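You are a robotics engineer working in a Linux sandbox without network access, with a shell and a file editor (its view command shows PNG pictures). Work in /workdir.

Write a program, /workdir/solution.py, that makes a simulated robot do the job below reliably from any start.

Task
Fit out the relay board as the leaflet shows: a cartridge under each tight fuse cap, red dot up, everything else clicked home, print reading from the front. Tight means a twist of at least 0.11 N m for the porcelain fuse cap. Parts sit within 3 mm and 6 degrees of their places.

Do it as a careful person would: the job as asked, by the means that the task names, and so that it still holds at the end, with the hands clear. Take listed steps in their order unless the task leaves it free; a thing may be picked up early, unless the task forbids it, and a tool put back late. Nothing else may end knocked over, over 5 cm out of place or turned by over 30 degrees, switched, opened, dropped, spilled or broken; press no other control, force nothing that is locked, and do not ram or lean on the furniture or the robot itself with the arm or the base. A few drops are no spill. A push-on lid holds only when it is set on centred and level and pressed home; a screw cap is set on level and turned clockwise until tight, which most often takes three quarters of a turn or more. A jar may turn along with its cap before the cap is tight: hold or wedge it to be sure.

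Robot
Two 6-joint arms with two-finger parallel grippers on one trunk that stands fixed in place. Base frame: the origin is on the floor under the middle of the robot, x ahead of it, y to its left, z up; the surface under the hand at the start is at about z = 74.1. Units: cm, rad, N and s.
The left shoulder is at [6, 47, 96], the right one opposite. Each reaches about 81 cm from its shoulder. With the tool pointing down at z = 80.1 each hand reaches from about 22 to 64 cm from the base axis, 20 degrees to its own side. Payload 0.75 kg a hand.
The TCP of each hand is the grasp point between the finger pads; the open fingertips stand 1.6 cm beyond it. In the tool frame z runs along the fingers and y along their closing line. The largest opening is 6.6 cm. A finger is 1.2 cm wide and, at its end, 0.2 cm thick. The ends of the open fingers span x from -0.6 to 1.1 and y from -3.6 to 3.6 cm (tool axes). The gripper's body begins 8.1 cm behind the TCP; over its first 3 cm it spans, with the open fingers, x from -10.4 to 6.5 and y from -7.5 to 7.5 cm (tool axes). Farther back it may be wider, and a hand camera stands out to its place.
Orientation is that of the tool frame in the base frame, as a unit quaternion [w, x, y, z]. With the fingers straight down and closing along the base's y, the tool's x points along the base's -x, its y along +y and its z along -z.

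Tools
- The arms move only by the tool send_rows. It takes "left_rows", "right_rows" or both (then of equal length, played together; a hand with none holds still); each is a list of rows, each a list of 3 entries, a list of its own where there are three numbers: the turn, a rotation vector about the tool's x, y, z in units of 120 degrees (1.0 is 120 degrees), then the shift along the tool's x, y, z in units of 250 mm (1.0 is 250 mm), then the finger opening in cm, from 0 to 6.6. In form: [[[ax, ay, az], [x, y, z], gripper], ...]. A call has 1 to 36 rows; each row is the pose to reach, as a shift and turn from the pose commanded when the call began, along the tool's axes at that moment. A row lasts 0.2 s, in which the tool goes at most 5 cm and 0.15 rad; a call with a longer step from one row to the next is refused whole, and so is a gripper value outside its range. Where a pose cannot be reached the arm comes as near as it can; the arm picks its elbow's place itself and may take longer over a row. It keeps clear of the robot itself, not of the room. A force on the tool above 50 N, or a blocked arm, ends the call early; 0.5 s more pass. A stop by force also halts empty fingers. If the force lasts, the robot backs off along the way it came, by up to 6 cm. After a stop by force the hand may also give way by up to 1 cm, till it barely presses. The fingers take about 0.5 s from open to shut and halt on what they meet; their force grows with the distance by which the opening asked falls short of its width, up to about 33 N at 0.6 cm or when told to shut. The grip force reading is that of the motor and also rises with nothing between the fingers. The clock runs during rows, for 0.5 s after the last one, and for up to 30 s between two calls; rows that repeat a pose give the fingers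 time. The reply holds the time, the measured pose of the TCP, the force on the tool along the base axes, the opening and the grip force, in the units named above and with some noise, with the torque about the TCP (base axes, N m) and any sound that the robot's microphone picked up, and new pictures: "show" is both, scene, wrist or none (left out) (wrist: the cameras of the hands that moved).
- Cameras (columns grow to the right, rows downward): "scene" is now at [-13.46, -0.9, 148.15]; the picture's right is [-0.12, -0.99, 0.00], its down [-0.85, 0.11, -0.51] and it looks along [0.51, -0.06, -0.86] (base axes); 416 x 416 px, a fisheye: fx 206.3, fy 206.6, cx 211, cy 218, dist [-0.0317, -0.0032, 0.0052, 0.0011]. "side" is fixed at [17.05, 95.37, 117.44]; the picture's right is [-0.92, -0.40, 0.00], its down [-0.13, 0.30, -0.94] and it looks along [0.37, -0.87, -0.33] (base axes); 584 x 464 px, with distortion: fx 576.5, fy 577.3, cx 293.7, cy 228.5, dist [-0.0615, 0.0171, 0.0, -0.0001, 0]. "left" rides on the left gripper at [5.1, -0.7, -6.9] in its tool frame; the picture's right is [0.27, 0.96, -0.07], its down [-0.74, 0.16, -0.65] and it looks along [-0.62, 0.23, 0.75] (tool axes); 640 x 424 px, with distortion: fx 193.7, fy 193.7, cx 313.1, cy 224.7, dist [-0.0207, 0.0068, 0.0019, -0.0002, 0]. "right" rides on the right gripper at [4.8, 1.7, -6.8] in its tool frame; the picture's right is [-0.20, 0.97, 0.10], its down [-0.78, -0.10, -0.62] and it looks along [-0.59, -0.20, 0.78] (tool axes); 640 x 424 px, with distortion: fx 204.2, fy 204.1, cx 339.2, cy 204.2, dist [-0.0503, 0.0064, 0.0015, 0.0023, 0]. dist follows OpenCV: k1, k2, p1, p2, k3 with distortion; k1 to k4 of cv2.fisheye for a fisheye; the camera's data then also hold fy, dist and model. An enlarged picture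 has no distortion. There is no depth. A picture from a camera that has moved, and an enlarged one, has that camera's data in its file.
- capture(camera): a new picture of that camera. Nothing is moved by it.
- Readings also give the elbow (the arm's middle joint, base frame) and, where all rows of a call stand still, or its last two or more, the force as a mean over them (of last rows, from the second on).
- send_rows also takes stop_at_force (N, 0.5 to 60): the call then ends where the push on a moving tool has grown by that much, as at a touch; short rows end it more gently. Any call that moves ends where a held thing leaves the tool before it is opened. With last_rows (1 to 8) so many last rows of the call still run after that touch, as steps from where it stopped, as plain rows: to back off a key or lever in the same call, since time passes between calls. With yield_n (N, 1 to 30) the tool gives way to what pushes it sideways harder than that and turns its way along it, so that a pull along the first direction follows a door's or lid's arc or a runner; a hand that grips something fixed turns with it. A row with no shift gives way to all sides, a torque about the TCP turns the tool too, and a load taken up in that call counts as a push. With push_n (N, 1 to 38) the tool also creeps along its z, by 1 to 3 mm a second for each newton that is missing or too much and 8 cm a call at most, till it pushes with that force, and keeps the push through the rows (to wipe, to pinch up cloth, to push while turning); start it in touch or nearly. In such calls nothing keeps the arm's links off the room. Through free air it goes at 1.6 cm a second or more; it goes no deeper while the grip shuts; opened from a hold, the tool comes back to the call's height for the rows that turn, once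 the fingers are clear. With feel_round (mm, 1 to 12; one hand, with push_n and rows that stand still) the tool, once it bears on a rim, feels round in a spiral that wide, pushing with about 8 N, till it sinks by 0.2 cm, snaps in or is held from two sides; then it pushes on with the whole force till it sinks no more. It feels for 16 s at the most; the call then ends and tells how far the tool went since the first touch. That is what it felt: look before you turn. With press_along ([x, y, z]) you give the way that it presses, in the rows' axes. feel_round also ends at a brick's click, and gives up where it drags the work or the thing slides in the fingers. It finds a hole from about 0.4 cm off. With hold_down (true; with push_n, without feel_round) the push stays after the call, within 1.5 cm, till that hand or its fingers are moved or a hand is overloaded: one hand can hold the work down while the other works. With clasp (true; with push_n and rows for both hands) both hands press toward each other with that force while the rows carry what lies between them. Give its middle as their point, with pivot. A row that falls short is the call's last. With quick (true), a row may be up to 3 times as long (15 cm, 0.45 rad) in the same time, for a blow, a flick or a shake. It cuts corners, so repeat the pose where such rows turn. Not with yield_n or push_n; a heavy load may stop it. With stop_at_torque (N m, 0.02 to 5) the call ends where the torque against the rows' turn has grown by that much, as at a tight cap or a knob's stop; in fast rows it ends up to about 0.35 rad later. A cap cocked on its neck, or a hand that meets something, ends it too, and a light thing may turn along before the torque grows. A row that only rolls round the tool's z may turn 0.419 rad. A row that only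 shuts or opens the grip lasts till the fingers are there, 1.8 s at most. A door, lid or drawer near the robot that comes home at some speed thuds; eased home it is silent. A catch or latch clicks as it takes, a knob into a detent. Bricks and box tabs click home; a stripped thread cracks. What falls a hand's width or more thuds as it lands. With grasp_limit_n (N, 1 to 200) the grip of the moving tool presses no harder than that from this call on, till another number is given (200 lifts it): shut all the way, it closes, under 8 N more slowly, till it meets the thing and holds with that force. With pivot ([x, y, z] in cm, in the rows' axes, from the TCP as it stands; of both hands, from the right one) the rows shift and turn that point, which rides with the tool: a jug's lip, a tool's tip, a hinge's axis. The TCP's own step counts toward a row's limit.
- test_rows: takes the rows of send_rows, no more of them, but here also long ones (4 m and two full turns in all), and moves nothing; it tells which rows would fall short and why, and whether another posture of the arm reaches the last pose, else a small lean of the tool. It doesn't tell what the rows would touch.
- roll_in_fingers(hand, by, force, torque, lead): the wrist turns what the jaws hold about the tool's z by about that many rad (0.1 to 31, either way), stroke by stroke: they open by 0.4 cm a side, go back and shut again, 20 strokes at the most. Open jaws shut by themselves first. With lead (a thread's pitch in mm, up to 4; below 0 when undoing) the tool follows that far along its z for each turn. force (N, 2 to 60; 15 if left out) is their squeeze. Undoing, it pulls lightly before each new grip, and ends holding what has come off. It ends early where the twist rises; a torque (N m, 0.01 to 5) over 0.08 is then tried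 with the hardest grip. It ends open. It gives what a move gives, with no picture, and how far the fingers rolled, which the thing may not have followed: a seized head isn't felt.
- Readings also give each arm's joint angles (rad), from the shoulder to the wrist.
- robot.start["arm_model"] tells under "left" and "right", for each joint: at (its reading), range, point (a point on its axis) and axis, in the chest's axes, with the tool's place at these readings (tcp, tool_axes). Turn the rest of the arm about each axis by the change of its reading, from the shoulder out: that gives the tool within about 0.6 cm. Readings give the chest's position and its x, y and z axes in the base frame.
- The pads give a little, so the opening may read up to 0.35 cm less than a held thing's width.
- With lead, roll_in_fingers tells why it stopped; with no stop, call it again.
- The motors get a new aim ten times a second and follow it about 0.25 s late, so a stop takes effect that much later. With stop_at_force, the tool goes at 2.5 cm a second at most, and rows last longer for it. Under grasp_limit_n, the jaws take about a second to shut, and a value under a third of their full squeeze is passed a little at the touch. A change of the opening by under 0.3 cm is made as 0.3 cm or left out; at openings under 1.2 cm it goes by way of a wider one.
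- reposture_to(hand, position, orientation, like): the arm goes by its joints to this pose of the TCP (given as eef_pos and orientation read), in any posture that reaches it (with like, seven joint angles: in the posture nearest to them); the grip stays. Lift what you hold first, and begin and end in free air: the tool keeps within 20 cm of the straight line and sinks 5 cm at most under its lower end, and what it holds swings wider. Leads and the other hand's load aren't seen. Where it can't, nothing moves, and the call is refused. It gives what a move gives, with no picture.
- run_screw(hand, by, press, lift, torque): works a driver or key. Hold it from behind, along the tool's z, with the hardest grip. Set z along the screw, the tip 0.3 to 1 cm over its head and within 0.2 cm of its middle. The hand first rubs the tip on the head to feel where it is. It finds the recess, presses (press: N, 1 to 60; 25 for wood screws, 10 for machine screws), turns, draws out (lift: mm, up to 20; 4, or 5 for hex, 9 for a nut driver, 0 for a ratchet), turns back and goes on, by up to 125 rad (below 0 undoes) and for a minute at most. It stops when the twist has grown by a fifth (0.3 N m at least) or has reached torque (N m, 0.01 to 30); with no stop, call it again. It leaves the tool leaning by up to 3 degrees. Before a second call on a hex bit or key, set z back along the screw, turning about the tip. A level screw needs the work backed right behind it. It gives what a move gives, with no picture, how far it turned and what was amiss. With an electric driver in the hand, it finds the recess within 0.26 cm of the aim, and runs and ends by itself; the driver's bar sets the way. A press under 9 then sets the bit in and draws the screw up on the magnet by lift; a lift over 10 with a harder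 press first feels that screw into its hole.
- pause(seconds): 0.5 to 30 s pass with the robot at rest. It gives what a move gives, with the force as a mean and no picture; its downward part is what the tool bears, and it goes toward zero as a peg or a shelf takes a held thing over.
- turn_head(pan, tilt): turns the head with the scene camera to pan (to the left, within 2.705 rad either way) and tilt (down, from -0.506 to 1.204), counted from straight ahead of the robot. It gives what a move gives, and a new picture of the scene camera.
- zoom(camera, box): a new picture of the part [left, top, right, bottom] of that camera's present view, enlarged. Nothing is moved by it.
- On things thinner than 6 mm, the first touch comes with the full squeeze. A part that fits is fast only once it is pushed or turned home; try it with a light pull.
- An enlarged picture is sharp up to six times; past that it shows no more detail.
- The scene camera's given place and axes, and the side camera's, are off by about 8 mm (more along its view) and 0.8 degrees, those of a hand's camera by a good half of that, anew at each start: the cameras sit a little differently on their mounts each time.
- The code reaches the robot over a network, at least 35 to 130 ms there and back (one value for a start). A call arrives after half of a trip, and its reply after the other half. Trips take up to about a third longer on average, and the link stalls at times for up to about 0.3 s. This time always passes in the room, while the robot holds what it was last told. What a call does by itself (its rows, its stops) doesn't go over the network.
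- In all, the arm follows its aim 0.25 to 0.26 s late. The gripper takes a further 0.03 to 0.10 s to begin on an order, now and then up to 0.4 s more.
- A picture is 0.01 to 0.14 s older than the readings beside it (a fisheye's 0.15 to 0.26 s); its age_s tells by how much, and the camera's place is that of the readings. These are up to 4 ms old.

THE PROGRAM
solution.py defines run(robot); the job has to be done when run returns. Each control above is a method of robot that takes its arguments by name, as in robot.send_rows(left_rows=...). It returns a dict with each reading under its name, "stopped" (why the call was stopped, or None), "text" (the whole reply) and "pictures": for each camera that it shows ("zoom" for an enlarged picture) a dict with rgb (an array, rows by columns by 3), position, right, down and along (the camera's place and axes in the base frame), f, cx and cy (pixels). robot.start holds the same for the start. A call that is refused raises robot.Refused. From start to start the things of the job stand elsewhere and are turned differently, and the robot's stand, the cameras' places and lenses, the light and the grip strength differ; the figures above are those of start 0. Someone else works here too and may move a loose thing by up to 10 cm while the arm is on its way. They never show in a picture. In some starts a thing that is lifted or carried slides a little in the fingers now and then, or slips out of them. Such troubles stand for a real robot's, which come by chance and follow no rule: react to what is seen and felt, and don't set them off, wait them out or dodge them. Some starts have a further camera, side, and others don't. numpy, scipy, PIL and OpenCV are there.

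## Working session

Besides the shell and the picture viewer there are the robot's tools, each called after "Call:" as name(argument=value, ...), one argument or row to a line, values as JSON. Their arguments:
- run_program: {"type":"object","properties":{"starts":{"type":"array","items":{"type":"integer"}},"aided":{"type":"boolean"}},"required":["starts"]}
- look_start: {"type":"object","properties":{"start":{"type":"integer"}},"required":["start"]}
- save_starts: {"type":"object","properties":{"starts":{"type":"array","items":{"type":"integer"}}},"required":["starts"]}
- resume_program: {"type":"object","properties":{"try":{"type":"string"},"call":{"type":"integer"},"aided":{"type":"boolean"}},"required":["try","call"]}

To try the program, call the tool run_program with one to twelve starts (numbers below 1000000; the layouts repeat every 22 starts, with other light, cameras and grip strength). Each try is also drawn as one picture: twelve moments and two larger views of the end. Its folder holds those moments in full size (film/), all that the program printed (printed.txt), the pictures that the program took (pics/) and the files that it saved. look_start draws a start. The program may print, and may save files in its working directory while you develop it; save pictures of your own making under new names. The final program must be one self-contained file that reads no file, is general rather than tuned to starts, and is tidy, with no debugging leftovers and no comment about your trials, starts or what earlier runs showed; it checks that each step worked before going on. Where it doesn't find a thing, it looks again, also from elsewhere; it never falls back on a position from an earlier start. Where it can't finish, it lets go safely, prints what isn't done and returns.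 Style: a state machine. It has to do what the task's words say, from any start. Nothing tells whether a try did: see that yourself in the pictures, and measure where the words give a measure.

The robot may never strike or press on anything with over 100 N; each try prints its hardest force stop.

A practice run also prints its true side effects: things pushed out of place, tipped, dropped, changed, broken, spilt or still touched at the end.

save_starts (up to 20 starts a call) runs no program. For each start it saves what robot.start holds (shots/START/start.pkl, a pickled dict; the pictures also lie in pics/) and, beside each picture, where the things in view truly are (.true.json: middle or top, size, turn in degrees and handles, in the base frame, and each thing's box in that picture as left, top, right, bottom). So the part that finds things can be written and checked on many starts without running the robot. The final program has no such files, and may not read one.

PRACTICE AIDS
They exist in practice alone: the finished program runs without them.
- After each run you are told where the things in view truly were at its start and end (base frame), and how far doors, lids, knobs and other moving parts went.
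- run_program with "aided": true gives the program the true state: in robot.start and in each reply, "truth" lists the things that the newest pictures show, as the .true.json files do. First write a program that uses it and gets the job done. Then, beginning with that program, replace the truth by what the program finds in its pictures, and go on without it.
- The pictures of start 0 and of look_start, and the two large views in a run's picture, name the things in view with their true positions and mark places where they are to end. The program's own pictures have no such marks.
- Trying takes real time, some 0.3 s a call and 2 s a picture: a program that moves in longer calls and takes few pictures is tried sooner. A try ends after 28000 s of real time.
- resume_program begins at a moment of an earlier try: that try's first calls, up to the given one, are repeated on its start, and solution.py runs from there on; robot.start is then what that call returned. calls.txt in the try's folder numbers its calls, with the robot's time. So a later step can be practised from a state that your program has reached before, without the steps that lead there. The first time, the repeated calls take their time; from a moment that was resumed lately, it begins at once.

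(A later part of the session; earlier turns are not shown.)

View /workdir/tmp/m.png

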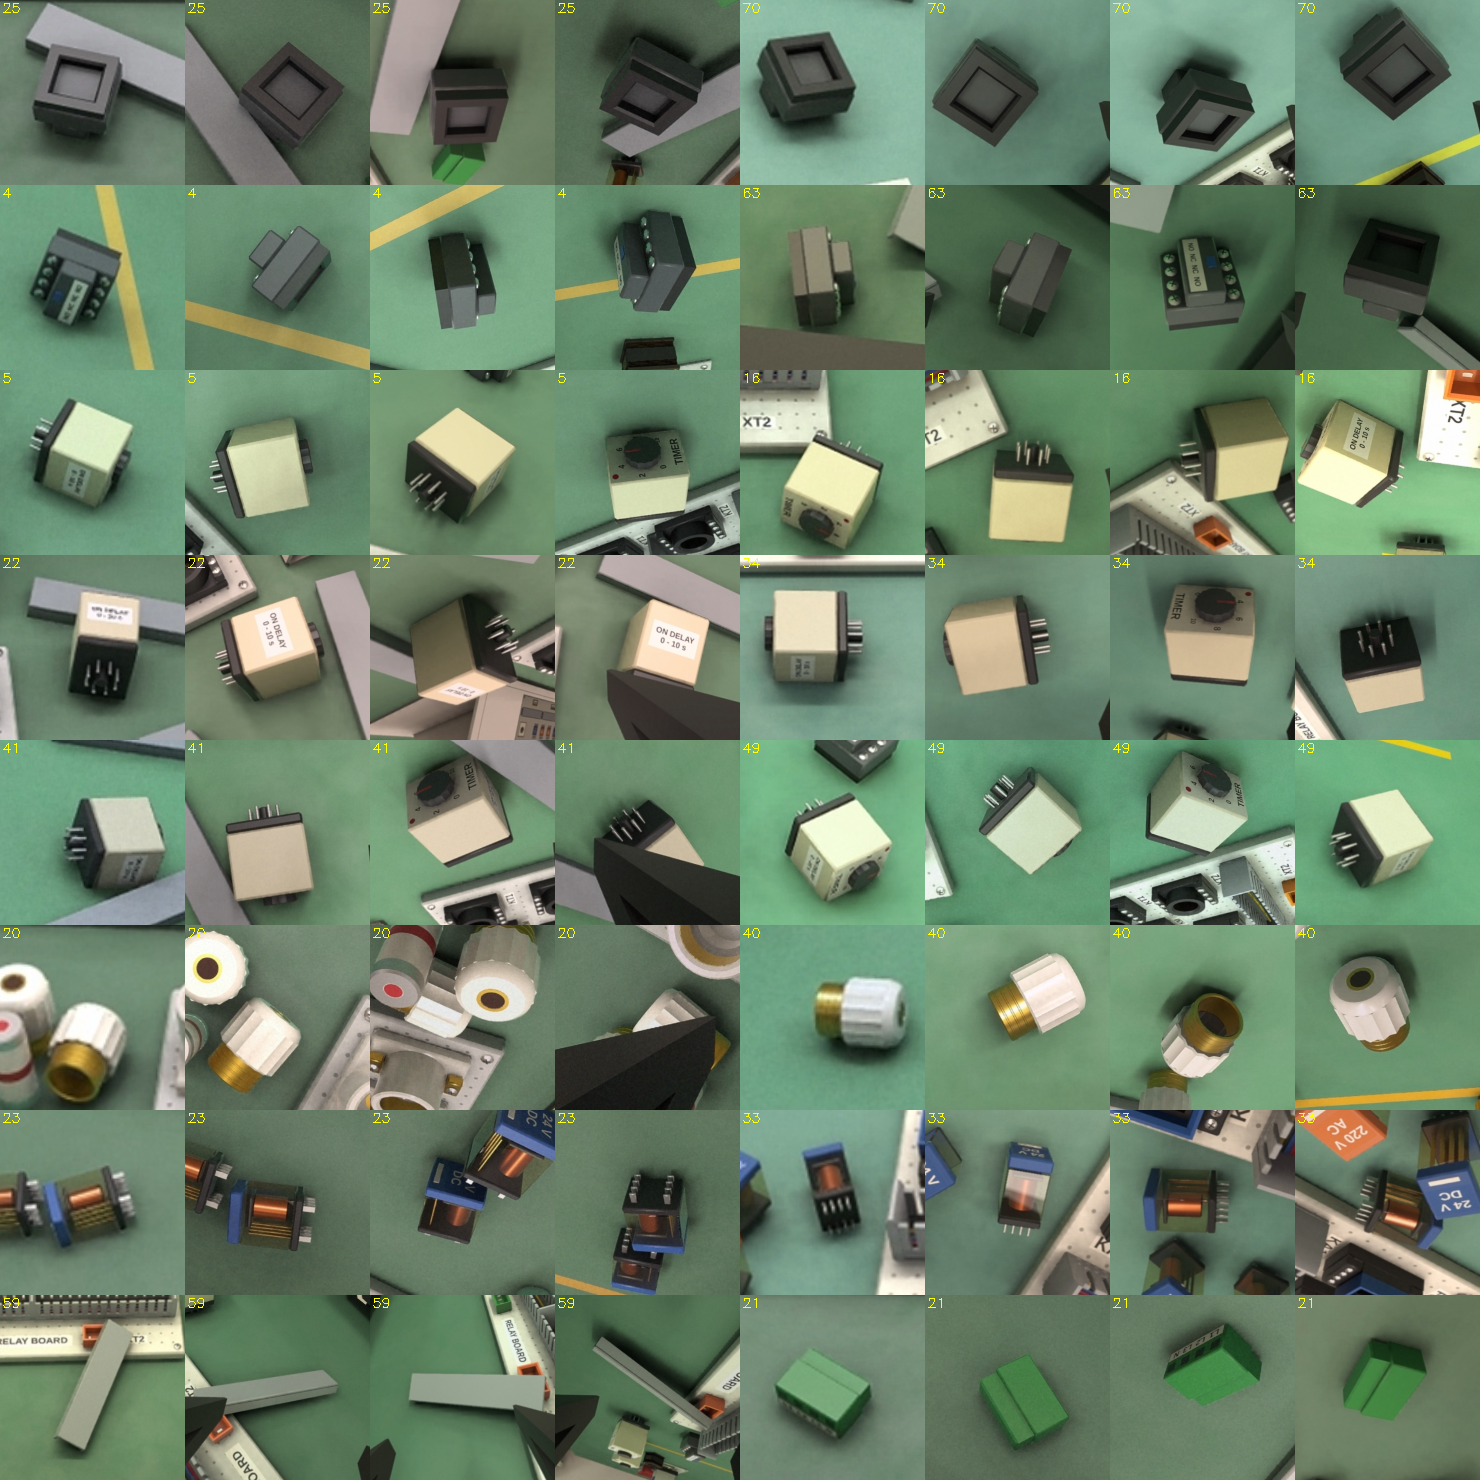

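```bash
cd /workdir && cat > tmp/e2.py <<'E'
import sys;sys.path.insert(0,'dev')
from ed import *
ed('c','''    shape.loft([disc(*ring) for ring in [(thread, _(0.066)), *porcelain, (_(0.654), top), (_(0.471), top)]],
               [BRASS] + [WHITE] * len(porcelain) + [BRASS, (85, 70, 60)])''','''    sleeve = [(1.15, 3.4), (1.15, skirt), (1.15, 0.066), (thread, 0.066)]
    shape.loft([disc(*ring) for ring in [*sleeve, *porcelain, (_(0.654), top), (_(0.471), top)]],
               [(120, 115, 105), (150, 120, 40), BRASS, BRASS] + [WHITE] * len(porcelain) + [BRASS, (85, 70, 60)])''')
ed('c','''    shape.box(_(4.369), _(4.498), _(0.125), deck, SLATE, bevel=0.08)
''','''    recess, skirt, waist, foot = (_(2.5), _(2.7)), (_(4.3), _(4.3)), _(0.9), _(0.05)
    shape.loft([rect(*recess, 0.75), rect(*recess, foot), rect(*skirt, foot), rect(*skirt, waist)], SLATE)
    shape.box(_(4.369), _(4.498), waist, deck, SLATE, bevel=0.08)
''')
ed('c','''    shape.box(_(14.166), _(3.085), _(-0.016), _(1.131), GREY)
''','''    length, width, top, wall = _(14.166), _(3.085), _(1.131), _(0.18)
    shape.box(length, width, top - wall, top, GREY)
    for side in (-1, 1):
        shape.box(length, wall, _(-0.016), top - wall, GREY, (0, side * (width - wall) / 2))
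    shape.solid((-length / 2, -width / 2, 0), (length / 2, width / 2, top))
''')
edfun('g','plan_look','''
def plan_look(arms, point, distance, obstacles, views=()):
    """The cost, the arm and the tool's pose for a look at a point from above, from another side than some views."""
    options, sides = [], [unit(view.camera[:3, 3] - point) for view in views]
    for arm, yaw, tilt in itertools.product(arms, range(0, 360, 20), range(-60, 46, 15)):
        tool = hand_pose(point, yaw, tilt) @ pose(-apply(arm.eye, distance * unit(np.array([0, -0.3, 1]))))
        side = unit((tool @ arm.eye)[:3, 3] - point)
        cost = 6 * (1 - side[2]) + sum(8 * max(1 - norm(side - other), 0) ** 2 for other in sides)
        options.append((cost + strain(arm, tool, OPEN, obstacles) / 2, arm, tool))
    return min(options, key=first)
''')
ed('f','''    def rests(self):''','''    def attitudes(self):
        """Turns about its middle that leave none of its possible ones more than a few degrees off."""
        ups = unit(lattice((-1, -1, -1), (1, 1, 1), 0.6))
        if self.is_round:
            ups = ups[(ups[:, 1] == 0) & (ups[:, 0] >= 0)]
        elif self.is_slender:
            ups = unit(ups[(ups[:, 1] >= 0) & (np.abs(ups[:, 0]) < 0.71)] * (0.5, 1, 1))
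        tips = [turn(y=-np.arccos(z)) @ turn(z=-np.arctan2(y, x)) @ pose(-self.shape.middle) for x, y, z in ups]
        return [turn(z=yaw) @ tip for tip in tips for yaw in self.yaws(tip, 9 if self.is_slender else 22.5)]

    def rests(self):''')
ed('f','''def redness(''','''def identify(views, kind, points, others, is_possible, leads=24):
    """Looks for a part in any attitude, with its middle at one of some points, in views from several sides."""
    shape, middle = kind.shape, points.mean(0)
    radius = norm(points - middle, axis=1).max() + shape.radius + 0.5
    nears = [close_up(view, middle, 16 / shape.radius ** 0.8, radius, others) for view in views]
    guesses = []
    for attitude in kind.attitudes():
        scores = sum(sample(likeness_map(near, shape, pose(middle) @ attitude, hidden, ()), near.pixels(points)[None])[0]
                     for near, hidden in nears)
        guesses.append((scores.max(), pose(points[scores.argmax()]) @ attitude))
    guesses = filter(is_possible, map(second, sorted(guesses, key=first, reverse=True)))
    matches = [confirm(views, shape, guess, others) for guess in itertools.islice(guesses, leads)]
    return sorted((match for match in matches if is_possible(match[1])), key=first, reverse=True)


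def confirm(views, shape, guess, others):
    """Fits a shape to views from several sides: its mean score in them (up to 2), and its pose."""
    middle = apply(guess, shape.middle)
    densities = [min(view.focal / norm(middle - view.camera[:3, 3]), 45 / shape.radius) for view in views]
    nears = [view.towards(middle, density, shape.radius + 1.5) for view, density in zip(views, densities)]
    place, _ = fit_edges(nears, shape, guess, guess, spread(0.5, 12, shape.level(guess)), others, (8, 5, 3))
    shares = [fit_edges([near], shape, place, place, spread(0.1, 1, shape.level(place)), others, (3,))[1] for near in nears]
    likenesses = [locate(view, shape, place, 0.3, [0], others, density)[0][0] for view, density in zip(views, densities)]
    return np.mean(shares) + np.mean(likenesses), place


def redness(''')
ed('d','''def locate(view''','''def close_up(view, point, density, radius, others):
    """A view turned to a point, and which of its pixels are outside the picture or show something in front."""
    near = view.towards(point, density, radius)
    hidden = ~view.inside(view.pixels(apply(near.camera, near.rays(near.grid()))))
    return near, hidden | (Drawing(near, others).nearness > density / near.focal) if len(others) else hidden


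def locate(view''')
ed('d','''    near = view.towards(middle, density, reach + shape.radius + 0.5)
    grid = np.stack(np.meshgrid(*map(np.arange, near.size)), -1)
    ignore = ~view.inside(view.pixels(apply(near.camera, near.rays(grid))))
    if len(others):
        ignore |= Drawing(near, others).nearness > density / near.focal
''','''    near, ignore = close_up(view, middle, density, reach + shape.radius + 0.5, others)
''')
ed('d','moves = near.onto(grid, middle) - middle','moves = near.onto(near.grid(), middle) - middle')
ed('d','''    def rays(self, pixels):''','''    def grid(self):
        return np.stack(np.meshgrid(*map(np.arange, self.size)), -1)

    def rays(self, pixels):''')
E
python tmp/e2.py; cat > tmp/d2.py <<'E'
import sys;sys.path.insert(0,'/workdir/dev')
from cases import *
from multiprocessing import Pool
S=module('h');C=cases(S)
BAD=[9,10,11,12,28,29,30,31,37,38]
def one(i):
    d=C[i];b=bench_of(d,S);k=b.kinds[d.kind];sh=k.shape;V=d.get()[:NV];t=time.time()
    g=np.stack(np.meshgrid(*[np.arange(-3,3.1,.3)]*3),-1).reshape(-1,3);g=g[np.linalg.norm(g,axis=1)<3]+d.point
    ob=S.Obstacles(b.scene(),b.table);core=sh.middle+(sh.hull()-sh.middle)*.7
    R=S.identify(V,k,g,b.scene(),lambda P:ob.clearance(S.apply(P,core))>-.2);sc,P=R[0]
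    rival=[s for s,Q in R if np.linalg.norm(Q[:3,2]-P[:3,2])>.3 or np.linalg.norm(S.apply(Q,sh.middle)-S.apply(P,sh.middle))>.6 or not k.is_round and abs(Q[:3,0]@P[:3,0])<.9]
    e=S.apply(P,(0,0,sh.high[2]/2))-d.t['centre'];ok=np.linalg.norm(e)<1.3 and abs(S.lean_of(P)/S.DEG-d.t['tilt'])<8
    r=sh.radius+1.5;ims=[S.overlay(S,v,[]) for v in []]
    for v in V: n=v.towards(np.array(d.t['centre']),80/r,r);n.name=str(i);ims.append(overlay(S,n,[(sh,P)],1,b.scene()))
    return i,ok,'%d:%s %.2f/%.2f t%.0f/%d %.0fs%s'%(i,k.name.split()[-1][:4] if d.kind<7 else 'term',sc,max(rival,default=0),S.lean_of(P)/S.DEG,d.t['tilt'],time.time()-t,'' if ok else ' WRONG'),ims,P,sc
NV=int(os.environ.get('NV',3))
I=list(map(int,sys.argv[1:])) or [d.i for d in C if d.t and d.i not in BAD]
R=Pool(2).map(one,I,1);print(' | '.join(r[2] for r in R));print(sum(r[1] for r in R),'of',len(R))
ims=sum((r[3] for r in R if not r[1] or len(I)<25),[])
if ims: mont(ims[:72],9)
if len(I)>40: pickle.dump({r[0]:(r[1],r[4]) for r in R},open('tmp/ident.pkl','wb'))
E
time python tmp/d2.py
```

```text
Still running in the background as job /tmp/bash_jobs.1000/54a0b6e00280 (pid 8912).
```

```bash
cat /tmp/bash_jobs.1000/54a0b6e00280/stdout /tmp/bash_jobs.1000/54a0b6e00280/stderr
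```

```text
0:cart 1.48/1.48 t90/90 8s | 1:cap 1.49/0.97 t179/180 9s | 2:term 1.70/1.32 t89/90 58s | 3:cove 1.40/1.11 t76/90 53s WRONG | 4:bloc 1.35/0.99 t92/90 54s | 5:time 1.75/1.48 t89/90 53s | 6:rela 1.17/0.95 t90/90 59s | 7:cart 1.55/1.43 t90/90 7s | 8:cove 1.37/1.26 t5/6 57s WRONG | 14:cart 1.54/1.42 t89/90 5s | 16:time 1.77/1.44 t90/90 51s | 17:rela 0.96/0.94 t61/46 56s WRONG | 18:cap 0.54/0.50 t91/17 9s WRONG | 20:cap 1.53/1.09 t87/90 10s | 21:term 1.36/1.05 t89/90 52s | 22:time 1.74/1.45 t88/90 48s | 23:rela 1.42/1.15 t90/90 51s | 25:bloc 1.31/1.20 t177/180 49s | 33:rela 1.27/1.06 t90/90 53s | 34:time 1.79/1.55 t90/90 48s | 39:cart 1.57/1.56 t90/90 8s | 40:cap 1.46/0.91 t85/90 9s | 41:time 1.77/1.53 t90/90 50s | 43:rela 1.41/1.11 t87/88 55s | 45:term 1.50/0.93 t180/180 56s | 46:cart 1.49/1.34 t88/90 8s | 47:rela 1.36/1.09 t40/40 59s | 48:cove 1.16/1.07 t167/174 55s | 49:time 1.76/1.43 t91/90 54s | 50:cap 1.47/0.99 t178/180 9s | 52:rela 1.38/1.18 t92/90 56s | 56:time 1.83/1.45 t89/90 51s | 57:cap 1.62/1.08 t87/87 10s | 59:cove 1.58/1.41 t27/28 50s | 60:term 1.58/1.02 t91/90 53s | 62:cap 1.32/0.86 t87/90 8s | 63:bloc 1.38/0.94 t90/90 49s | 64:rela 1.15/0.95 t90/90 52s | 65:cart 1.67/1.61 t90/90 7s | 66:time 1.57/1.15 t51/51 49s | 67:rela 1.09/0.94 t138/138 53s | 68:cap 1.58/0.89 t89/90 9s | 69:cove 1.06/0.96 t146/147 50s WRONG | 70:bloc 1.53/1.36 t178/180 47s | 71:cart 1.59/1.55 t90/90 7s | 72:cap 1.58/0.87 t83/90 9s | 74:bloc 0.74/0.71 t88/138 49s WRONG | 76:time 1.74/1.46 t91/90 46s | 77:term 1.50/1.13 t80/81 52s
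43 of 49

real	15m55.590s
user	30m47.286s
sys	0m0.432s
```

View /workdir/tmp/m.png

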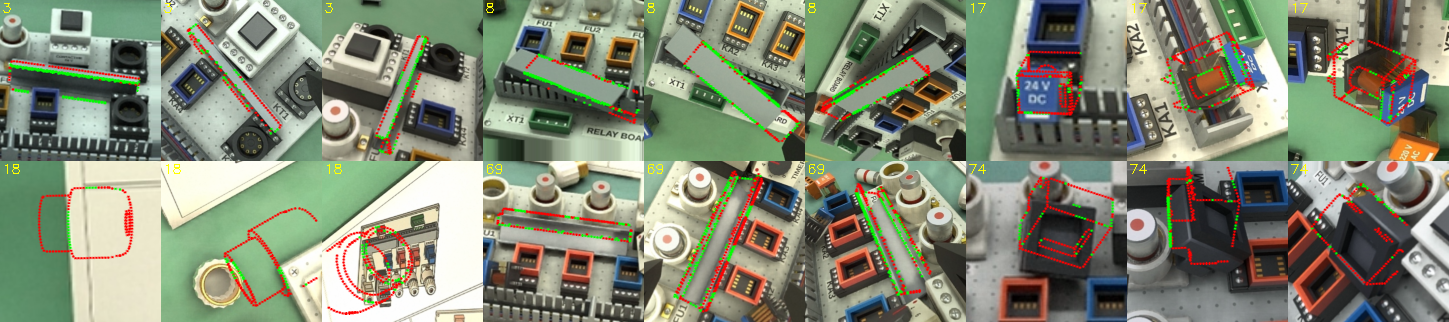

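```bash
cd /workdir && cat > tmp/d3.py <<'E'
import sys;sys.path.insert(0,'/workdir/dev')
from cases import *
import cProfile,pstats
S=module('h');C=cases(S);d=C[74];b=bench_of(d,S);k=b.kinds[d.kind];sh=k.shape
near,h=S.close_up(d.get()[1],d.point,16/sh.radius**.8,3.5+sh.radius,b.scene());print(near.size)
A=k.attitudes();print(len(A))
pr=cProfile.Profile();pr.enable()
for a in A[::8]: S.likeness_map(near,sh,S.pose(d.point)@a,h,())
pr.disable();pstats.Stats(pr).sort_stats('tottime').print_stats(7)
E
python tmp/d3.py | cut -c1-150 | grep -v "^$"
```

```text
[83 83]
1568
         116803 function calls in 1.890 seconds
   Ordered by: internal time
   List reduced from 143 to 7 due to restriction <7>
   ncalls  tottime  percall  cumtime  percall filename:lineno(function)
     2548    1.560    0.001    1.560    0.001 {filter2D}
      196    0.101    0.001    0.183    0.001 /workdir/tmp/_S.py:460(__init__)
      196    0.057    0.000    1.886    0.010 /workdir/tmp/_S.py:617(likeness_map)
     3332    0.044    0.000    0.044    0.000 {method 'reduce' of 'numpy.ufunc' objects}
      392    0.010    0.000    0.010    0.000 /workdir/tmp/_S.py:613(tint)
     4158    0.006    0.000    0.006    0.000 {fillConvexPoly}
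```

```bash
cd /workdir && cat > tmp/e3.py <<'E'
import sys;sys.path.insert(0,'dev')
from ed import *
ed('a','from scipy.optimize','from scipy import fft\nfrom scipy.optimize')
s=open('src/d_vision.py').read();a=s.index("    colour, valid = (drawn * weight");b=s.index("    return (shared / np.sqrt")
open('src/d_vision.py','w').write(s[:a]+'''    colour, valid = (drawn * weight[..., None]).sum((0, 1)), 1 - ignore.astype(np.float32)
    drawn, real = (np.moveaxis(image - colour, 2, 0) for image in (drawn, view.rgb @ OPPONENT.T))
    room = [fft.next_fast_len(side, True) for side in valid.shape]
    drawn, real = (fft.rfft2(np.array([mask, (image ** 2).sum(0) * mask, *image * mask], np.float32), room)
                   for image, mask in ((drawn, weight), (real, valid)))
    sums = fft.irfft2([*real * drawn[0].conj(), *real[0] * drawn[1:].conj(), (real[2:] * drawn[2:].conj()).sum(0)], room)
    sums = np.roll(sums, half[::-1], (1, 2))[:, :view.size[1], :view.size[0]]
    seen, real_sum, drawn_sum = np.maximum(sums[0], 1e-3), sums[2:5], sums[6:9]
    real_spread, drawn_spread, shared = (total - (one * other).sum(0) / seen for total, one, other in (
        (sums[1], real_sum, real_sum), (sums[5], drawn_sum, drawn_sum), (sums[9], real_sum, drawn_sum)))
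    product = np.maximum(real_spread, 0.3 * drawn_spread) * drawn_spread
    off_colour = np.maximum(norm(tint(colour + np.moveaxis(real_sum / seen, 0, 2)) - tint(colour), axis=2) - 0.3, 0)
'''+s[b:])
E
cat > tmp/d4.py <<'E'
import sys;sys.path.insert(0,'/workdir/dev')
from cases import *
S=module('h');C=cases(S);d=C[74];b=bench_of(d,S);k=b.kinds[d.kind];sh=k.shape
near,h=S.close_up(d.get()[1],d.point,16/sh.radius**.8,3.5+sh.radius,b.scene());A=k.attitudes();t=time.time()
M=np.array([S.likeness_map(near,sh,S.pose(d.point)@a,h,()) for a in A[::8]]);print(time.time()-t,M[::40,30,50],M[::40,55,28])
E
python tmp/d4.py; python tmp/e3.py; python tmp/d4.py; python tmp/d3.py | cut -c1-150 | grep -v "^$" | tail -7
```

```text
1.919753074645996 [-0.21 -0.17 -0.1  -0.13  0.02] [ 0.    0.04 -0.38 -0.06 -0.53]
0.32474613189697266 [-0.21 -0.17 -0.1  -0.13  0.02] [ 0.    0.04 -0.38 -0.06 -0.53]
      196    0.103    0.001    0.173    0.001 /workdir/tmp/_S.py:461(__init__)
     4116    0.033    0.000    0.033    0.000 {method 'reduce' of 'numpy.ufunc' objects}
      196    0.032    0.000    0.032    0.000 {built-in method scipy.fft._pocketfft.pypocketfft.c2r}
      392    0.031    0.000    0.031    0.000 {built-in method scipy.fft._pocketfft.pypocketfft.r2c}
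      196    0.030    0.000    0.381    0.002 /workdir/tmp/_S.py:618(likeness_map)
      588    0.008    0.000    0.012    0.000 /workdir/tmp/_S.py:631(<genexpr>)
      588    0.008    0.000    0.077    0.000 /workdir/tmp/_S.py:633(<genexpr>)
```

```bash
cd /workdir && cat > tmp/e4.py <<'E'
import sys;sys.path.insert(0,'dev')
from ed import *
edfun('f','identify','''
def identify(views, kind, points, others, table):
    """Looks for a part in any attitude, with its middle at one of some points, in views from several sides."""
    def weighed(score, place):
        return score + 0.25 * min(solids.clearance(apply(place, core), 0.0) + 0.1, 0), place

    def leads(matches, count):
        places = []
        for _, place in sorted(matches, key=first, reverse=True):
            if len(places) < count and all(norm((place - other) / (0.7, 0.7, 0.7, shape.radius / 2)) > 1 for other in places):
                places.append(place)
        return places

    shape, middle, solids = kind.shape, points.mean(0), Obstacles(others, table)
    core, radius = shape.hull(0.7), norm(points - middle, axis=1).max() + shape.radius + 0.5
    nears, matches = [close_up(view, middle, 18 / shape.radius ** 0.8, radius, others) for view in views], []
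    for attitude in kind.attitudes():
        scores = sum(sample(likeness_map(near, shape, pose(middle) @ attitude, hidden, ()), near.pixels(points)[None])[0]
                     for near, hidden in nears) / len(nears)
        matches.append(weighed(2 * scores.max(), pose(points[scores.argmax()]) @ attitude))
    matches = [weighed(*confirm(views, shape, place, others)) for place in leads(matches, 40)]
    steps = [pose(shape.middle, 0.25 * axis) @ pose(-shape.middle) for axis in (np.zeros(3), *np.eye(3), *-np.eye(3))]
    steps += [shift(along) for along in np.arange(-3, 3.1, 0.75) if kind.is_slender]
    matches += [weighed(*confirm(views, shape, place @ step, others)) for place in leads(matches, 3) for step in steps]
    return max(matches, key=first)
''')
ed('b','''    def hull(self):
        return lattice(self.low, self.high, 1.2)''','''    def hull(self, size=1.0):
        return self.middle + size * (lattice(self.low, self.high, 1.2) - self.middle)''')
ed('f','''            core = apply(place, shape.middle + (shape.hull() - shape.middle) * 0.7)
''','''            core = apply(place, shape.hull(0.7))
''')
ed('tmp/d2.py','''R=S.identify(V,k,g,b.scene(),lambda P:ob.clearance(S.apply(P,core))>-.2);sc,P=R[0]''','''R=[];old=S.confirm;S.confirm=lambda *a:R.append(old(*a)) or R[-1];sc,P=S.identify(V,k,g,b.scene(),b.table);S.confirm=old''')
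ed('tmp/d2.py','BAD=[9,','BAD=[18,9,')
E
python tmp/e4.py; time python tmp/d2.py 3 8 17 69 74 48 67 6 64
```

```text
3:cove 1.40/1.38 t76/90 23s WRONG | 8:cove 1.67/1.58 t6/6 24s | 17:rela 1.32/1.14 t45/46 16s | 69:cove 1.08/1.08 t23/147 27s WRONG | 74:bloc 1.29/0.88 t140/138 19s | 48:cove 1.44/1.40 t174/174 16s | 67:rela 1.09/0.96 t139/138 17s | 6:rela 1.19/0.93 t90/90 15s | 64:rela 1.18/0.98 t90/90 15s
7 of 9
real	1m30.303s
user	2m51.728s
sys	0m0.159s
```

View /workdir/tmp/m.png

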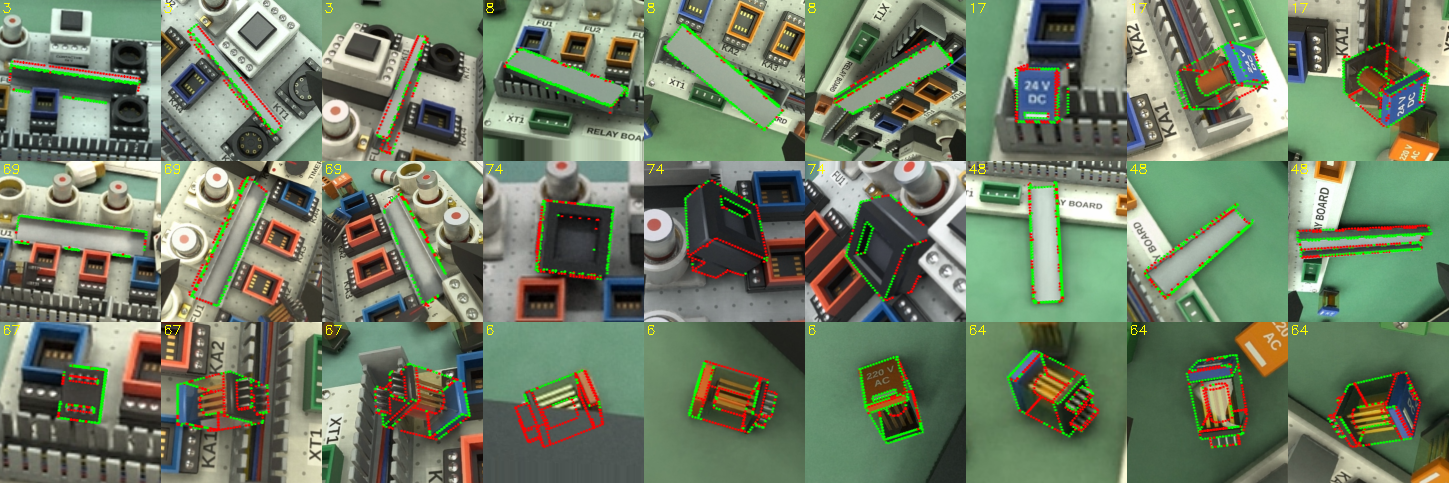

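```bash
cd /workdir && python - <<'E'
import sys;sys.path.insert(0,'dev')
from ed import *
ed('c','''    for side in (-1, 1):
        shape.box(1.4, 0.24, 0, 0.67, STEEL, (0, side * 0.72))
''','''    for i in range(4):
        shape.box(_(0.22), _(0.08), base, _(3.15), (215, 180, 90), ((i - 1.5) * _(0.43), _(-0.75)))
    for side in (-1, 1):
        shape.box(1.4, 0.24, 0, 0.67, STEEL, (0, side * 0.72))
''')
E
cat > tmp/d5.py <<'E'
import sys;sys.path.insert(0,'/workdir/dev')
from cases import *
S=module('h');C=cases(S);G=pickle.load(open('tmp/ident.pkl','rb'));ims=[]
for a in sys.argv[1:]:
    i,n=map(int,a.split(':'));d=C[i];b=bench_of(d,S);sh=b.kinds[d.kind].shape;V=d.get();sc,P=S.confirm(V[1:],sh,G[i][1],b.scene());r=sh.radius+.4
    v=V[n].towards(S.apply(P,sh.middle),75/r,r);v.name='%s %.2f'%(a,sc);ims.append(overlay(S,v,[(sh,P)],2,b.scene()))
mont(ims,5)
E
python tmp/d5.py 64:1 64:2 6:1 23:1 33:2 70:1 70:2 63:1 4:1 50:1
```

```text
(no output)
```

View /workdir/tmp/m.png

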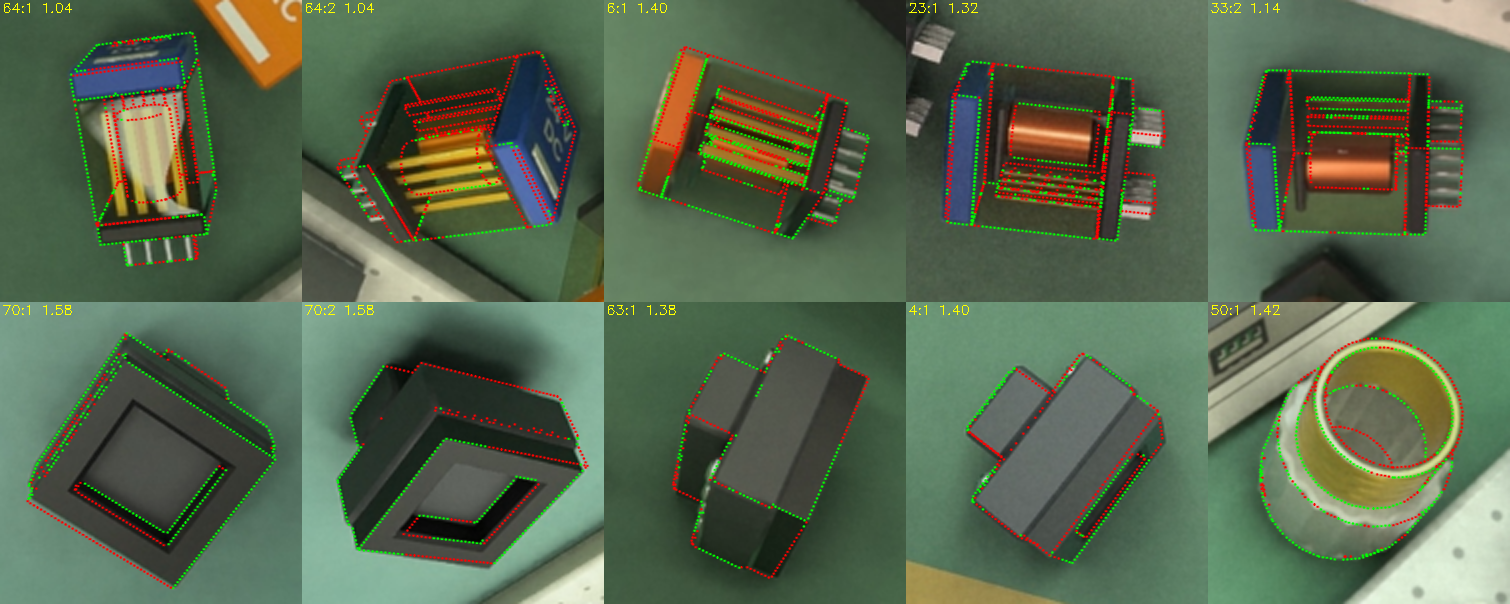

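```bash
cd /workdir && python - <<'E'
import sys;sys.path.insert(0,'dev')
from ed import *
ed('c','shape.loft([disc(0.54, 1.28, 12), disc(0.54, 2.95, 12)], COPPER, (0, 0.35))','shape.loft([disc(_(0.54), z, 12) for z in (_(1.28), _(2.95))], COPPER, (0, _(0.35)))')
ed('tmp/d2.py',"if len(I)>40: pickle.dump({r[0]:(r[1],r[4]) for r in R},open('tmp/ident.pkl','wb'))","G=pickle.load(open('tmp/ident.pkl','rb'));G.update({r[0]:(r[1],r[4]) for r in R});pickle.dump(G,open('tmp/ident.pkl','wb'))")
ed('tmp/d2.py',"g,b.scene(),b.table","g,[S.TRUNK,*b.scene()],b.table")
E
NV=4 python tmp/d2.py 6 17 23 33 43 47 52 64 67 74
cat > tmp/d6.py <<'E'
import sys;sys.path.insert(0,'/workdir/dev')
from cases import *
S=module('h');C=cases(S);G=pickle.load(open('tmp/ident.pkl','rb'));T=Tun(S);L=T.text.split('\n')
EX={2:'contact_block_shape()',4:'relay_shape(BLUE)',5:'relay_shape(ORANGE)',1:'cap_shape()',6:'cover_shape()'}
ids=list(map(int,sys.argv[2:]));idx=[i for i,l in enumerate(T.line) if re.search(sys.argv[1],L[l-1])];D=[]
for i in ids:
    d=C[i];b=bench_of(d,S);sh=b.kinds[d.kind].shape;P=G[i][1];m=S.apply(P,sh.middle);sc=[t for t in b.scene() if np.linalg.norm(t[1][:3,3]-m)<9+t[0].radius]
    for v in d.get()[1:]:
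        n=v.towards(m,45/sh.radius,sh.radius+1.5);Q=S.fit_edges([n],sh,P,P,S.spread(.1,1,sh.level(P)),sc,(3,))[0];D.append((d,*S.close_up(v,S.apply(Q,sh.middle),45/sh.radius,sh.radius+.6,sc),Q))
def f(v):
    s=0
    for d,n,h,Q in D:
        M=S.likeness_map(n,T.make(EX[d.kind],v,d.scale),Q,h,());c=n.size[0]//2;s+=M[c,c]
    return s/len(D)
v=T.v.copy();best=f(v);print(v[idx],best)
for st in (.16,.08,.08,.04,.04,.02):
    for i in idx:
        for sg in (1,-1):
            w=v.copy();w[i]+=sg*st
            if w[i]*v[i]>0 and (s:=f(w))>best+5e-4: v,best=w,s;break
print(v[idx],best)
E
(python tmp/d6.py 'COPPER, \(0|215, 180, 90' 6 17 23 33 43 47 52 64 67 > tmp/o1 &  python tmp/d6.py 'recess, skirt' 4 25 63 70 74; wait; cat tmp/o1)
```

```text
6:rela 1.00/0.76 t91/90 21s | 17:rela 1.24/1.07 t45/46 25s | 23:rela 1.34/1.06 t89/90 22s | 33:rela 1.19/1.04 t90/90 23s | 43:rela 1.36/1.07 t88/88 23s | 47:rela 1.35/1.00 t40/40 24s | 52:rela 1.34/1.04 t91/90 25s | 64:rela 1.39/1.01 t91/90 23s | 67:rela 1.16/0.87 t135/138 24s | 74:bloc 0.95/0.84 t139/138 25s
10 of 10
[2.5  2.7  4.3  4.3  0.9  0.05] 0.51454943
[2.66 2.7  4.14 4.3  0.78 0.01] 0.5270869
[ 0.54  1.28  2.95  0.35  0.22  0.08  3.15  0.43 -0.75] 0.6872074
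[ 0.54  1.36  3.11  0.43  0.14  0.04  3.15  0.41 -0.79] 0.6949368
```

```bash
cd /workdir && python - <<'E'
import sys;sys.path.insert(0,'dev')
from ed import *
ed('c','(_(1.28), _(2.95))], COPPER, (0, _(0.35)))','(_(1.34), _(3.05))], COPPER, (0, _(0.4)))')
ed('c','_(0.22), _(0.08), base, _(3.15), (215, 180, 90), ((i - 1.5) * _(0.43), _(-0.75))','_(0.17), _(0.05), base, _(3.15), (215, 180, 90), ((i - 1.5) * _(0.41), _(-0.78))')
ed('c','(_(2.5), _(2.7)), (_(4.3), _(4.3)), _(0.9), _(0.05)','(_(2.6), _(2.7)), (_(4.2), _(4.3)), _(0.8), _(0.02)')
E
cat > tmp/d7.py <<'E'
import sys;sys.path.insert(0,'/workdir/dev')
from cases import *
from multiprocessing import Pool
S=module('h');C=cases(S);G=pickle.load(open('tmp/ident.pkl','rb'))
def one(a):
    i,ki=a;d=C[i];b=bench_of(d,S);k=b.kinds[ki];V=d.get()[:3]
    g=np.stack(np.meshgrid(*[np.arange(-3,3.1,.3)]*3),-1).reshape(-1,3);g=g[np.linalg.norm(g,axis=1)<3]+d.point
    known=[(b.kinds[C[j].kind].shape,G[j][1]) for j in G if C[j].run==d.run and j<=i]
    return S.identify(V,k,g,[S.TRUNK,*b.scene(),*known],b.table)[0]
I=[17,37,47,66,77];R=np.reshape(Pool(2).map(one,[(i,k) for k in range(9) for i in I],1),(9,-1));print(R)
E
time python tmp/d7.py
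```

```text
[[0.63 0.81 0.68 0.84 0.74]
 [0.6  0.72 0.69 0.5  0.84]
 [0.65 0.84 0.79 0.75 0.74]
 [0.68 0.88 0.78 0.84 0.78]
 [0.63 0.78 0.75 0.62 0.64]
 [0.67 0.78 0.94 0.61 0.9 ]
 [0.96 1.23 0.93 1.06 1.14]
 [0.53 0.72 0.71 0.83 0.52]
 [0.43 0.61 0.7  0.41 0.72]]
real	7m10.105s
user	13m57.130s
sys	0m0.297s
```

```bash
cd /workdir && cat > tmp/e5.py <<'E'
import sys;sys.path.insert(0,'dev')
from ed import *
edfun('f','recognise','''
def recognise(view, kind, place, reach, others):
    """Looks for a part near a pose, at any turn about the vertical: the score and pose of the best match."""
    shape = kind.shape
    density = min(view.focal / norm((place - view.camera)[:3, 3]), 45 / shape.radius)
    yaws = kind.yaws(place, 7.5 if kind.is_slender else 15)

    def match(guess, reaches):
        near = view.towards(apply(guess, shape.middle), density, shape.radius + 1.5)
        doubt = spread((0.5, 0.5, 0.01), (0.1, 0.1, 10 if len(yaws) > 1 else 0.1), shape.level(guess))
        fit, share = fit_edges([near], shape, guess, guess, doubt, others, reaches)
        return share + locate(view, shape, fit, 0.3, [0], others, density)[0][0], fit

    sectors = np.array_split(yaws - yaws[len(yaws) // 2], 4 if yaws[-1] > np.pi else 1)
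    matches = [match(locate(view, shape, place, reach, sector, others, 0.6 * density)[0][1], (4, 2)) for sector in sectors]
    return max(match(place, (8, 4, 2)), *matches, key=first)
''')
edfun('f','confirm','''
def confirm(views, shape, guess, others, freedom=1.0):
    """Fits a shape to views from any sides: its mean score in them, and its pose."""
    middle, axes = apply(guess, shape.middle), shape.level(guess)
    densities = [min(view.focal / norm(middle - view.camera[:3, 3]), 45 / shape.radius) for view in views]
    nears = [view.towards(middle, density, shape.radius + 1.5) for view, density in zip(views, densities)]
    place, _ = fit_edges(nears, shape, guess, guess, spread(0.5 * freedom, 12 * freedom ** 2, axes), others, (8, 5, 3))
    shares = [fit_edges([near], shape, place, place, spread(0.1, 1, axes), others, (3,))[1] for near in nears]
    likenesses = [locate(view, shape, place, 0.3, [0], others, density)[0][0] for view, density in zip(views, densities)]
    return np.mean(shares) + np.mean(likenesses), place
''')
ed('f','''with its middle at one of some points, in views from several sides."""''','''with its middle near one of some points, in views from several sides."""''')
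ed('f','''    shape, middle, solids = kind.shape, points.mean(0), Obstacles(others, table)
''','''    shape, middle, solids = kind.shape, np.mean(points, 0), Obstacles(others, table)
    grid = middle + np.mgrid[-9:9:0.3, -9:9:0.3, -6:6:0.3].reshape(3, -1).T
    points = grid[(norm(grid[:, None] - points, axis=2).min(1) < SEARCH_RADIUS) & (grid[:, 2] > table)]
''')
ed('f','''    nears, matches = [close_up(view, middle, 18 / shape.radius ** 0.8, radius, others) for view in views], []
    for attitude in kind.attitudes():
        scores = sum(sample(likeness_map(near, shape, pose(middle) @ attitude, hidden, ()), near.pixels(points)[None])[0]
                     for near, hidden in nears) / len(nears)
''','''    nears = [close_up(view, middle, 18 / shape.radius ** 0.8, radius, others) for view in views]
    nears, matches = [(near, hidden, near.pixels(points[None])) for near, hidden in nears], []
    for attitude in kind.attitudes():
        scores = sum(sample(likeness_map(near, shape, pose(middle) @ attitude, hidden, ()), pixels)[0]
                     for near, hidden, pixels in nears) / len(nears)
''')
ed('f','''LIKELY, CERTAIN = 1.08, 1.22
''','''# Scores of a match, which go up to 2.
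FEEBLE, LIKELY, CERTAIN, CLEAR = 0.8, 1.0, 1.22, 1.3
SEARCH_RADIUS = 3.3
''')
ed('f','''    seat: tuple = None
''','''    seat: tuple = None
    is_examined: bool = False  # seen from several sides since it last moved
''')
edfun('f','find_parts','''
    def find_parts(self, views, kind, spots, leads, others):
        """Searches the cells around some poses for parts of one kind, following so many leads: the matches, the best first."""
        def is_new(place):
            return all(norm((place - other)[:3, 3]) > 2.5 or norm((place - other)[2]) > 0.5 for other in places)

        shape, matches, places = kind.shape, [], []
        step, density = (12, 2.5) if kind.is_slender else (20, 4.5)
        for spot in spots:
            view = best_view(views, spot[:3, 3])
            if view.inside(view.pixels(spot[:3, 3]), -60):
                matches += locate(view, shape, spot, CELL_RADIUS, kind.yaws(spot, step), others, density, 2 + leads // 5)
        for _, place in sorted(matches, key=first, reverse=True):
            if len(places) < leads and is_new(place) and self.has_room(kind, place):
                places.append(place)
        return sorted((recognise(best_view(views, place[:3, 3]), kind, place, 0.6 * shape.radius, others)
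                       for place in places), key=first, reverse=True)

    def has_room(self, kind, place):
        return Obstacles(self.scene(), self.table).clearance(apply(place, kind.shape.hull(0.7))) > -0.2 and all(
            norm(apply(place, kind.shape.middle) - part.middle) > 1.5 for part in self.parts)
''')
ed('f','''        for part in [part for part in self.parts if self.off_board(part.middle) > 0]:''','''        self.tiles = views
        for part in [part for part in self.parts if self.off_board(part.middle) > 0 and not part.is_examined]:''')
ed('f','if score < (LIKELY if part.is_near(place) else CERTAIN):','if score < CERTAIN - 0.14 * part.is_near(place):')
ed('f','''            if self.missing(kind):
                self.find_parts(views, kind, spots, CELL_RADIUS, leads)
''','''            for score, place in self.find_parts(views, kind, spots, leads, self.things()) if self.missing(kind) else ():
                if score > CERTAIN and self.missing(kind) and self.has_room(kind, place):
                    self.parts.append(Part(kind, place))
''')
ed('f','''        self.map, self.bare_map, self.clutter, self.mishaps, self.lost_at = None, None, [], [], {}
''','''        self.tiles = self.map = self.bare_map = None  # the scene camera's pictures: the last, joined, and without parts
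        self.clutter, self.mishaps, self.lost_at = [], [], {}
''')
ed('f','''            points = [self.map.onto(middles[index], (0, 0, self.table + 1.3 + level)) - (0, 0, 1.3)
                      for level in (0, 1.3, 2.8, 4.3)]
''','''            points = [self.map.onto(middles[index], (0, 0, self.table + height)) for height in (1.5, 3.3, 5.1, 6.9)]
''')
edfun('h','search','''
    def search(self):
        """Looks for a missing part with the hand cameras: where the bench has changed, then all over it."""
        bench, kind = self.bench, self.wanted
        lost_at = bench.lost_at.get(kind, bench.board[:3, 3])
        if self.examine(kind, sorted(bench.changes(), key=lambda points: norm(points[0] - lost_at))):
            return self.choose
        for cell in sorted((np.r_[cell, bench.table] for cell in CELLS), key=lambda cell: norm(cell - lost_at)):
            views, spots = self.look_at(cell, CELL_RADIUS + 5), [pose(cell) @ rest for rest in kind.rests()]
            matches = bench.find_parts(views, kind, spots, 10, self.surroundings()) if views else []
            if self.examine(kind, [[apply(place, kind.shape.middle)] for score, place in matches[:1] if score > LIKELY]):
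                break
        return self.choose
''')
ed('h','''    def surroundings(self, part):
        return [self.arm.fingers(), *self.bench.scene(part)]
''','''    def surroundings(self, part=None):
        return [self.arm.fingers(), *self.bench.scene(part)]

    def look_at(self, point, radius, views=()):
        """Some views of a point, and one more from a hand if one can get there."""
        cost, arm, tool = plan_look(self.arms, point, 18 + radius / 2, self.bench.obstacles(), views)
        if np.isinf(cost):
            return views
        arm.opening = OPEN
        self.travel(arm, tool)
        return [*views, arm.look(point, radius)]

    def examine(self, kind, areas):
        """Looks at some areas from three sides each for a missing part; says whether it is found."""
        bench, matches = self.bench, [(0, None)]
        for points in areas:
            middle, views = np.mean(points, 0), [best_view(bench.tiles, points[0])]
            for _ in range(2):
                views = self.look_at(middle, norm(points[0] - middle) + SEARCH_RADIUS + kind.shape.radius, views)
            score, place = identify(views, kind, points, [TRUNK, *bench.scene()], bench.table)
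            matches.append((score - 0.25 * kind.is_slender, place))
            if matches[-1][0] > CERTAIN:
                break
        score, place = max(matches, key=first)
        if score > LIKELY:
            bench.parts.append(Part(kind, place, is_examined=True))
            bench.map_clutter()
        return score > LIKELY
''')
edfun('h','inspect','''
    def inspect(self):
        """Looks at the part from just before it: it may not be where it was."""
        part, arm, shape = self.move.part, self.move.grasp.arm, self.move.part.kind.shape
        arm.opening = OPEN
        self.travel(arm, self.move.start @ shift(z=-HOVER))
        view, others = arm.look(part.middle, 1.4 * shape.radius + 1.5), self.surroundings(part)
        if part.is_examined:
            score, place = confirm([view], shape, part.place, others, 0.25)
        else:
            score, place = recognise(view, part.kind, part.place, 2, others)
            if part.kind.is_slender and not part.has_fallen:
                place = slide_to_ends(view, shape, place, others)
            doubt = spread((0.3, 0.3, 0.04), (0.3, 0.3, 3), shape.level(place))
            place, _ = fit_edges([view], shape, place, place, doubt, others, (6, 3))
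        if score < (FEEBLE if part.is_examined else CLEAR):
            return self.look_again
        if part.kind.make is cartridge_shape and (inv(place) @ view.camera)[2, 3] > shape.high[2] + 2:
            if redness(view, place, shape) < 0.2:
                place = place @ pose(2 * shape.middle, (np.pi, 0, 0))
        is_as_planned, part.place = part.is_near(place), place
        return self.choose if not is_as_planned else self.drag if self.move.purpose == "drag" else self.take

    def look_again(self):
        """The part is not as it was expected: it may lean or have fallen there, or be elsewhere."""
        part = self.move.part
        self.bench.forget(part)
        return self.choose if self.examine(part.kind, [[part.middle]]) else self.survey
''')
ed('h','''        self.origin = tool @ self.hold
''','''        self.origin, self.move.part.is_examined = tool @ self.hold, False
''')
ed('h','''        arm.grip(touch.width)
''','''        self.move.part.is_examined = False
        arm.grip(touch.width)
''')
ed('h','self.views = views = [','views = [')
ed('dev/dbg.py','for v in s.views','for v in b.tiles')
ed('dev/collect.py','best_view(s.views,p)','best_view(b.tiles,p)')
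s=open('dev/dbg.py').read();a=s.index('_rec=recognise');b=s.index('_red=redness')
s=s[:a]+'''_rec=recognise
def recognise(v,k,P,reach,o):
    r=_rec(v,k,P,reach,o)
    if reach==2: log('  seen',r[0],v6(inv(P)@r[1]),'lean %.0f'%(lean_of(r[1])/DEG))
    return r
_con=confirm
def confirm(v,sh,P,o,f=1.):
    r=_con(v,sh,P,o,f)
    if f<1: log('  seen',r[0],v6(inv(P)@r[1]),'sure, lean %.0f'%(lean_of(r[1])/DEG))
    return r
_id=identify
def identify(V,k,p,*a):
    r=_id(V,k,p,*a);j=JOB[0];b=j.bench;log('  ident',r[0],k.name,np.mean(p,0),apply(r[1],k.shape.middle),'lean %.0f'%(lean_of(r[1])/DEG))
    SNAP.append(dict(n=j.robot.n,tiles=[pack(v) for v in V],fingers=0,points=p,point=np.mean(p,0),kind=b.kinds.index(k),t=None,found=r,board=b.board,scale=b.scale,parts=[(b.kinds.index(q.kind),q.place,q.seat) for q in b.parts]));return r
'''+s[b:]
s=s.replace('bare_map map clutter','bare_map map clutter tiles').replace("j.head.turn()\n","j.head.turn();j.bench.tiles=[j.head.look((x,y,j.bench.table),10) for x in(62,36) for y in(42,24,6,-12,-30)] if state!=j.survey else None\n")
open('dev/dbg.py','w').write(s)
ed('dev/tl.py',"elif 'Error' in l","elif l.startswith('  ident'): g.append('<%s/%s>'%(w[1],w[-1]))\n        elif 'Error' in l")
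ed('dev/tl.py',"('search','put_aside','let_go')","('search','put_aside','let_go','look_again')")
ed('tmp/d2.py',"S.identify(V,k,g,","S.identify(V,k,[d.point],")
E
python tmp/e5.py; time python tmp/d2.py | tr '|' '\n' | awk '{split($2,a,"/"); if (a[1]<1.3 || $5!="" || $2=="of") print}' | tr '\n' '|'
```

```text
 3:cove 1.40/1.38 t76/90 23s WRONG | 6:rela 0.98/0.67 t89/90 16s | 17:rela 1.27/1.06 t45/46 18s | 25:bloc 1.19/1.13 t179/180 15s | 33:rela 1.26/1.04 t90/90 20s | 63:bloc 1.24/0.86 t90/90 15s | 67:rela 1.24/0.92 t137/138 20s | 69:cove 1.08/1.08 t23/147 30s WRONG | 74:bloc 1.22/0.94 t139/138 20s |46 of 48|
real	6m5.217s
user	11m54.138s
sys	0m0.378s
```

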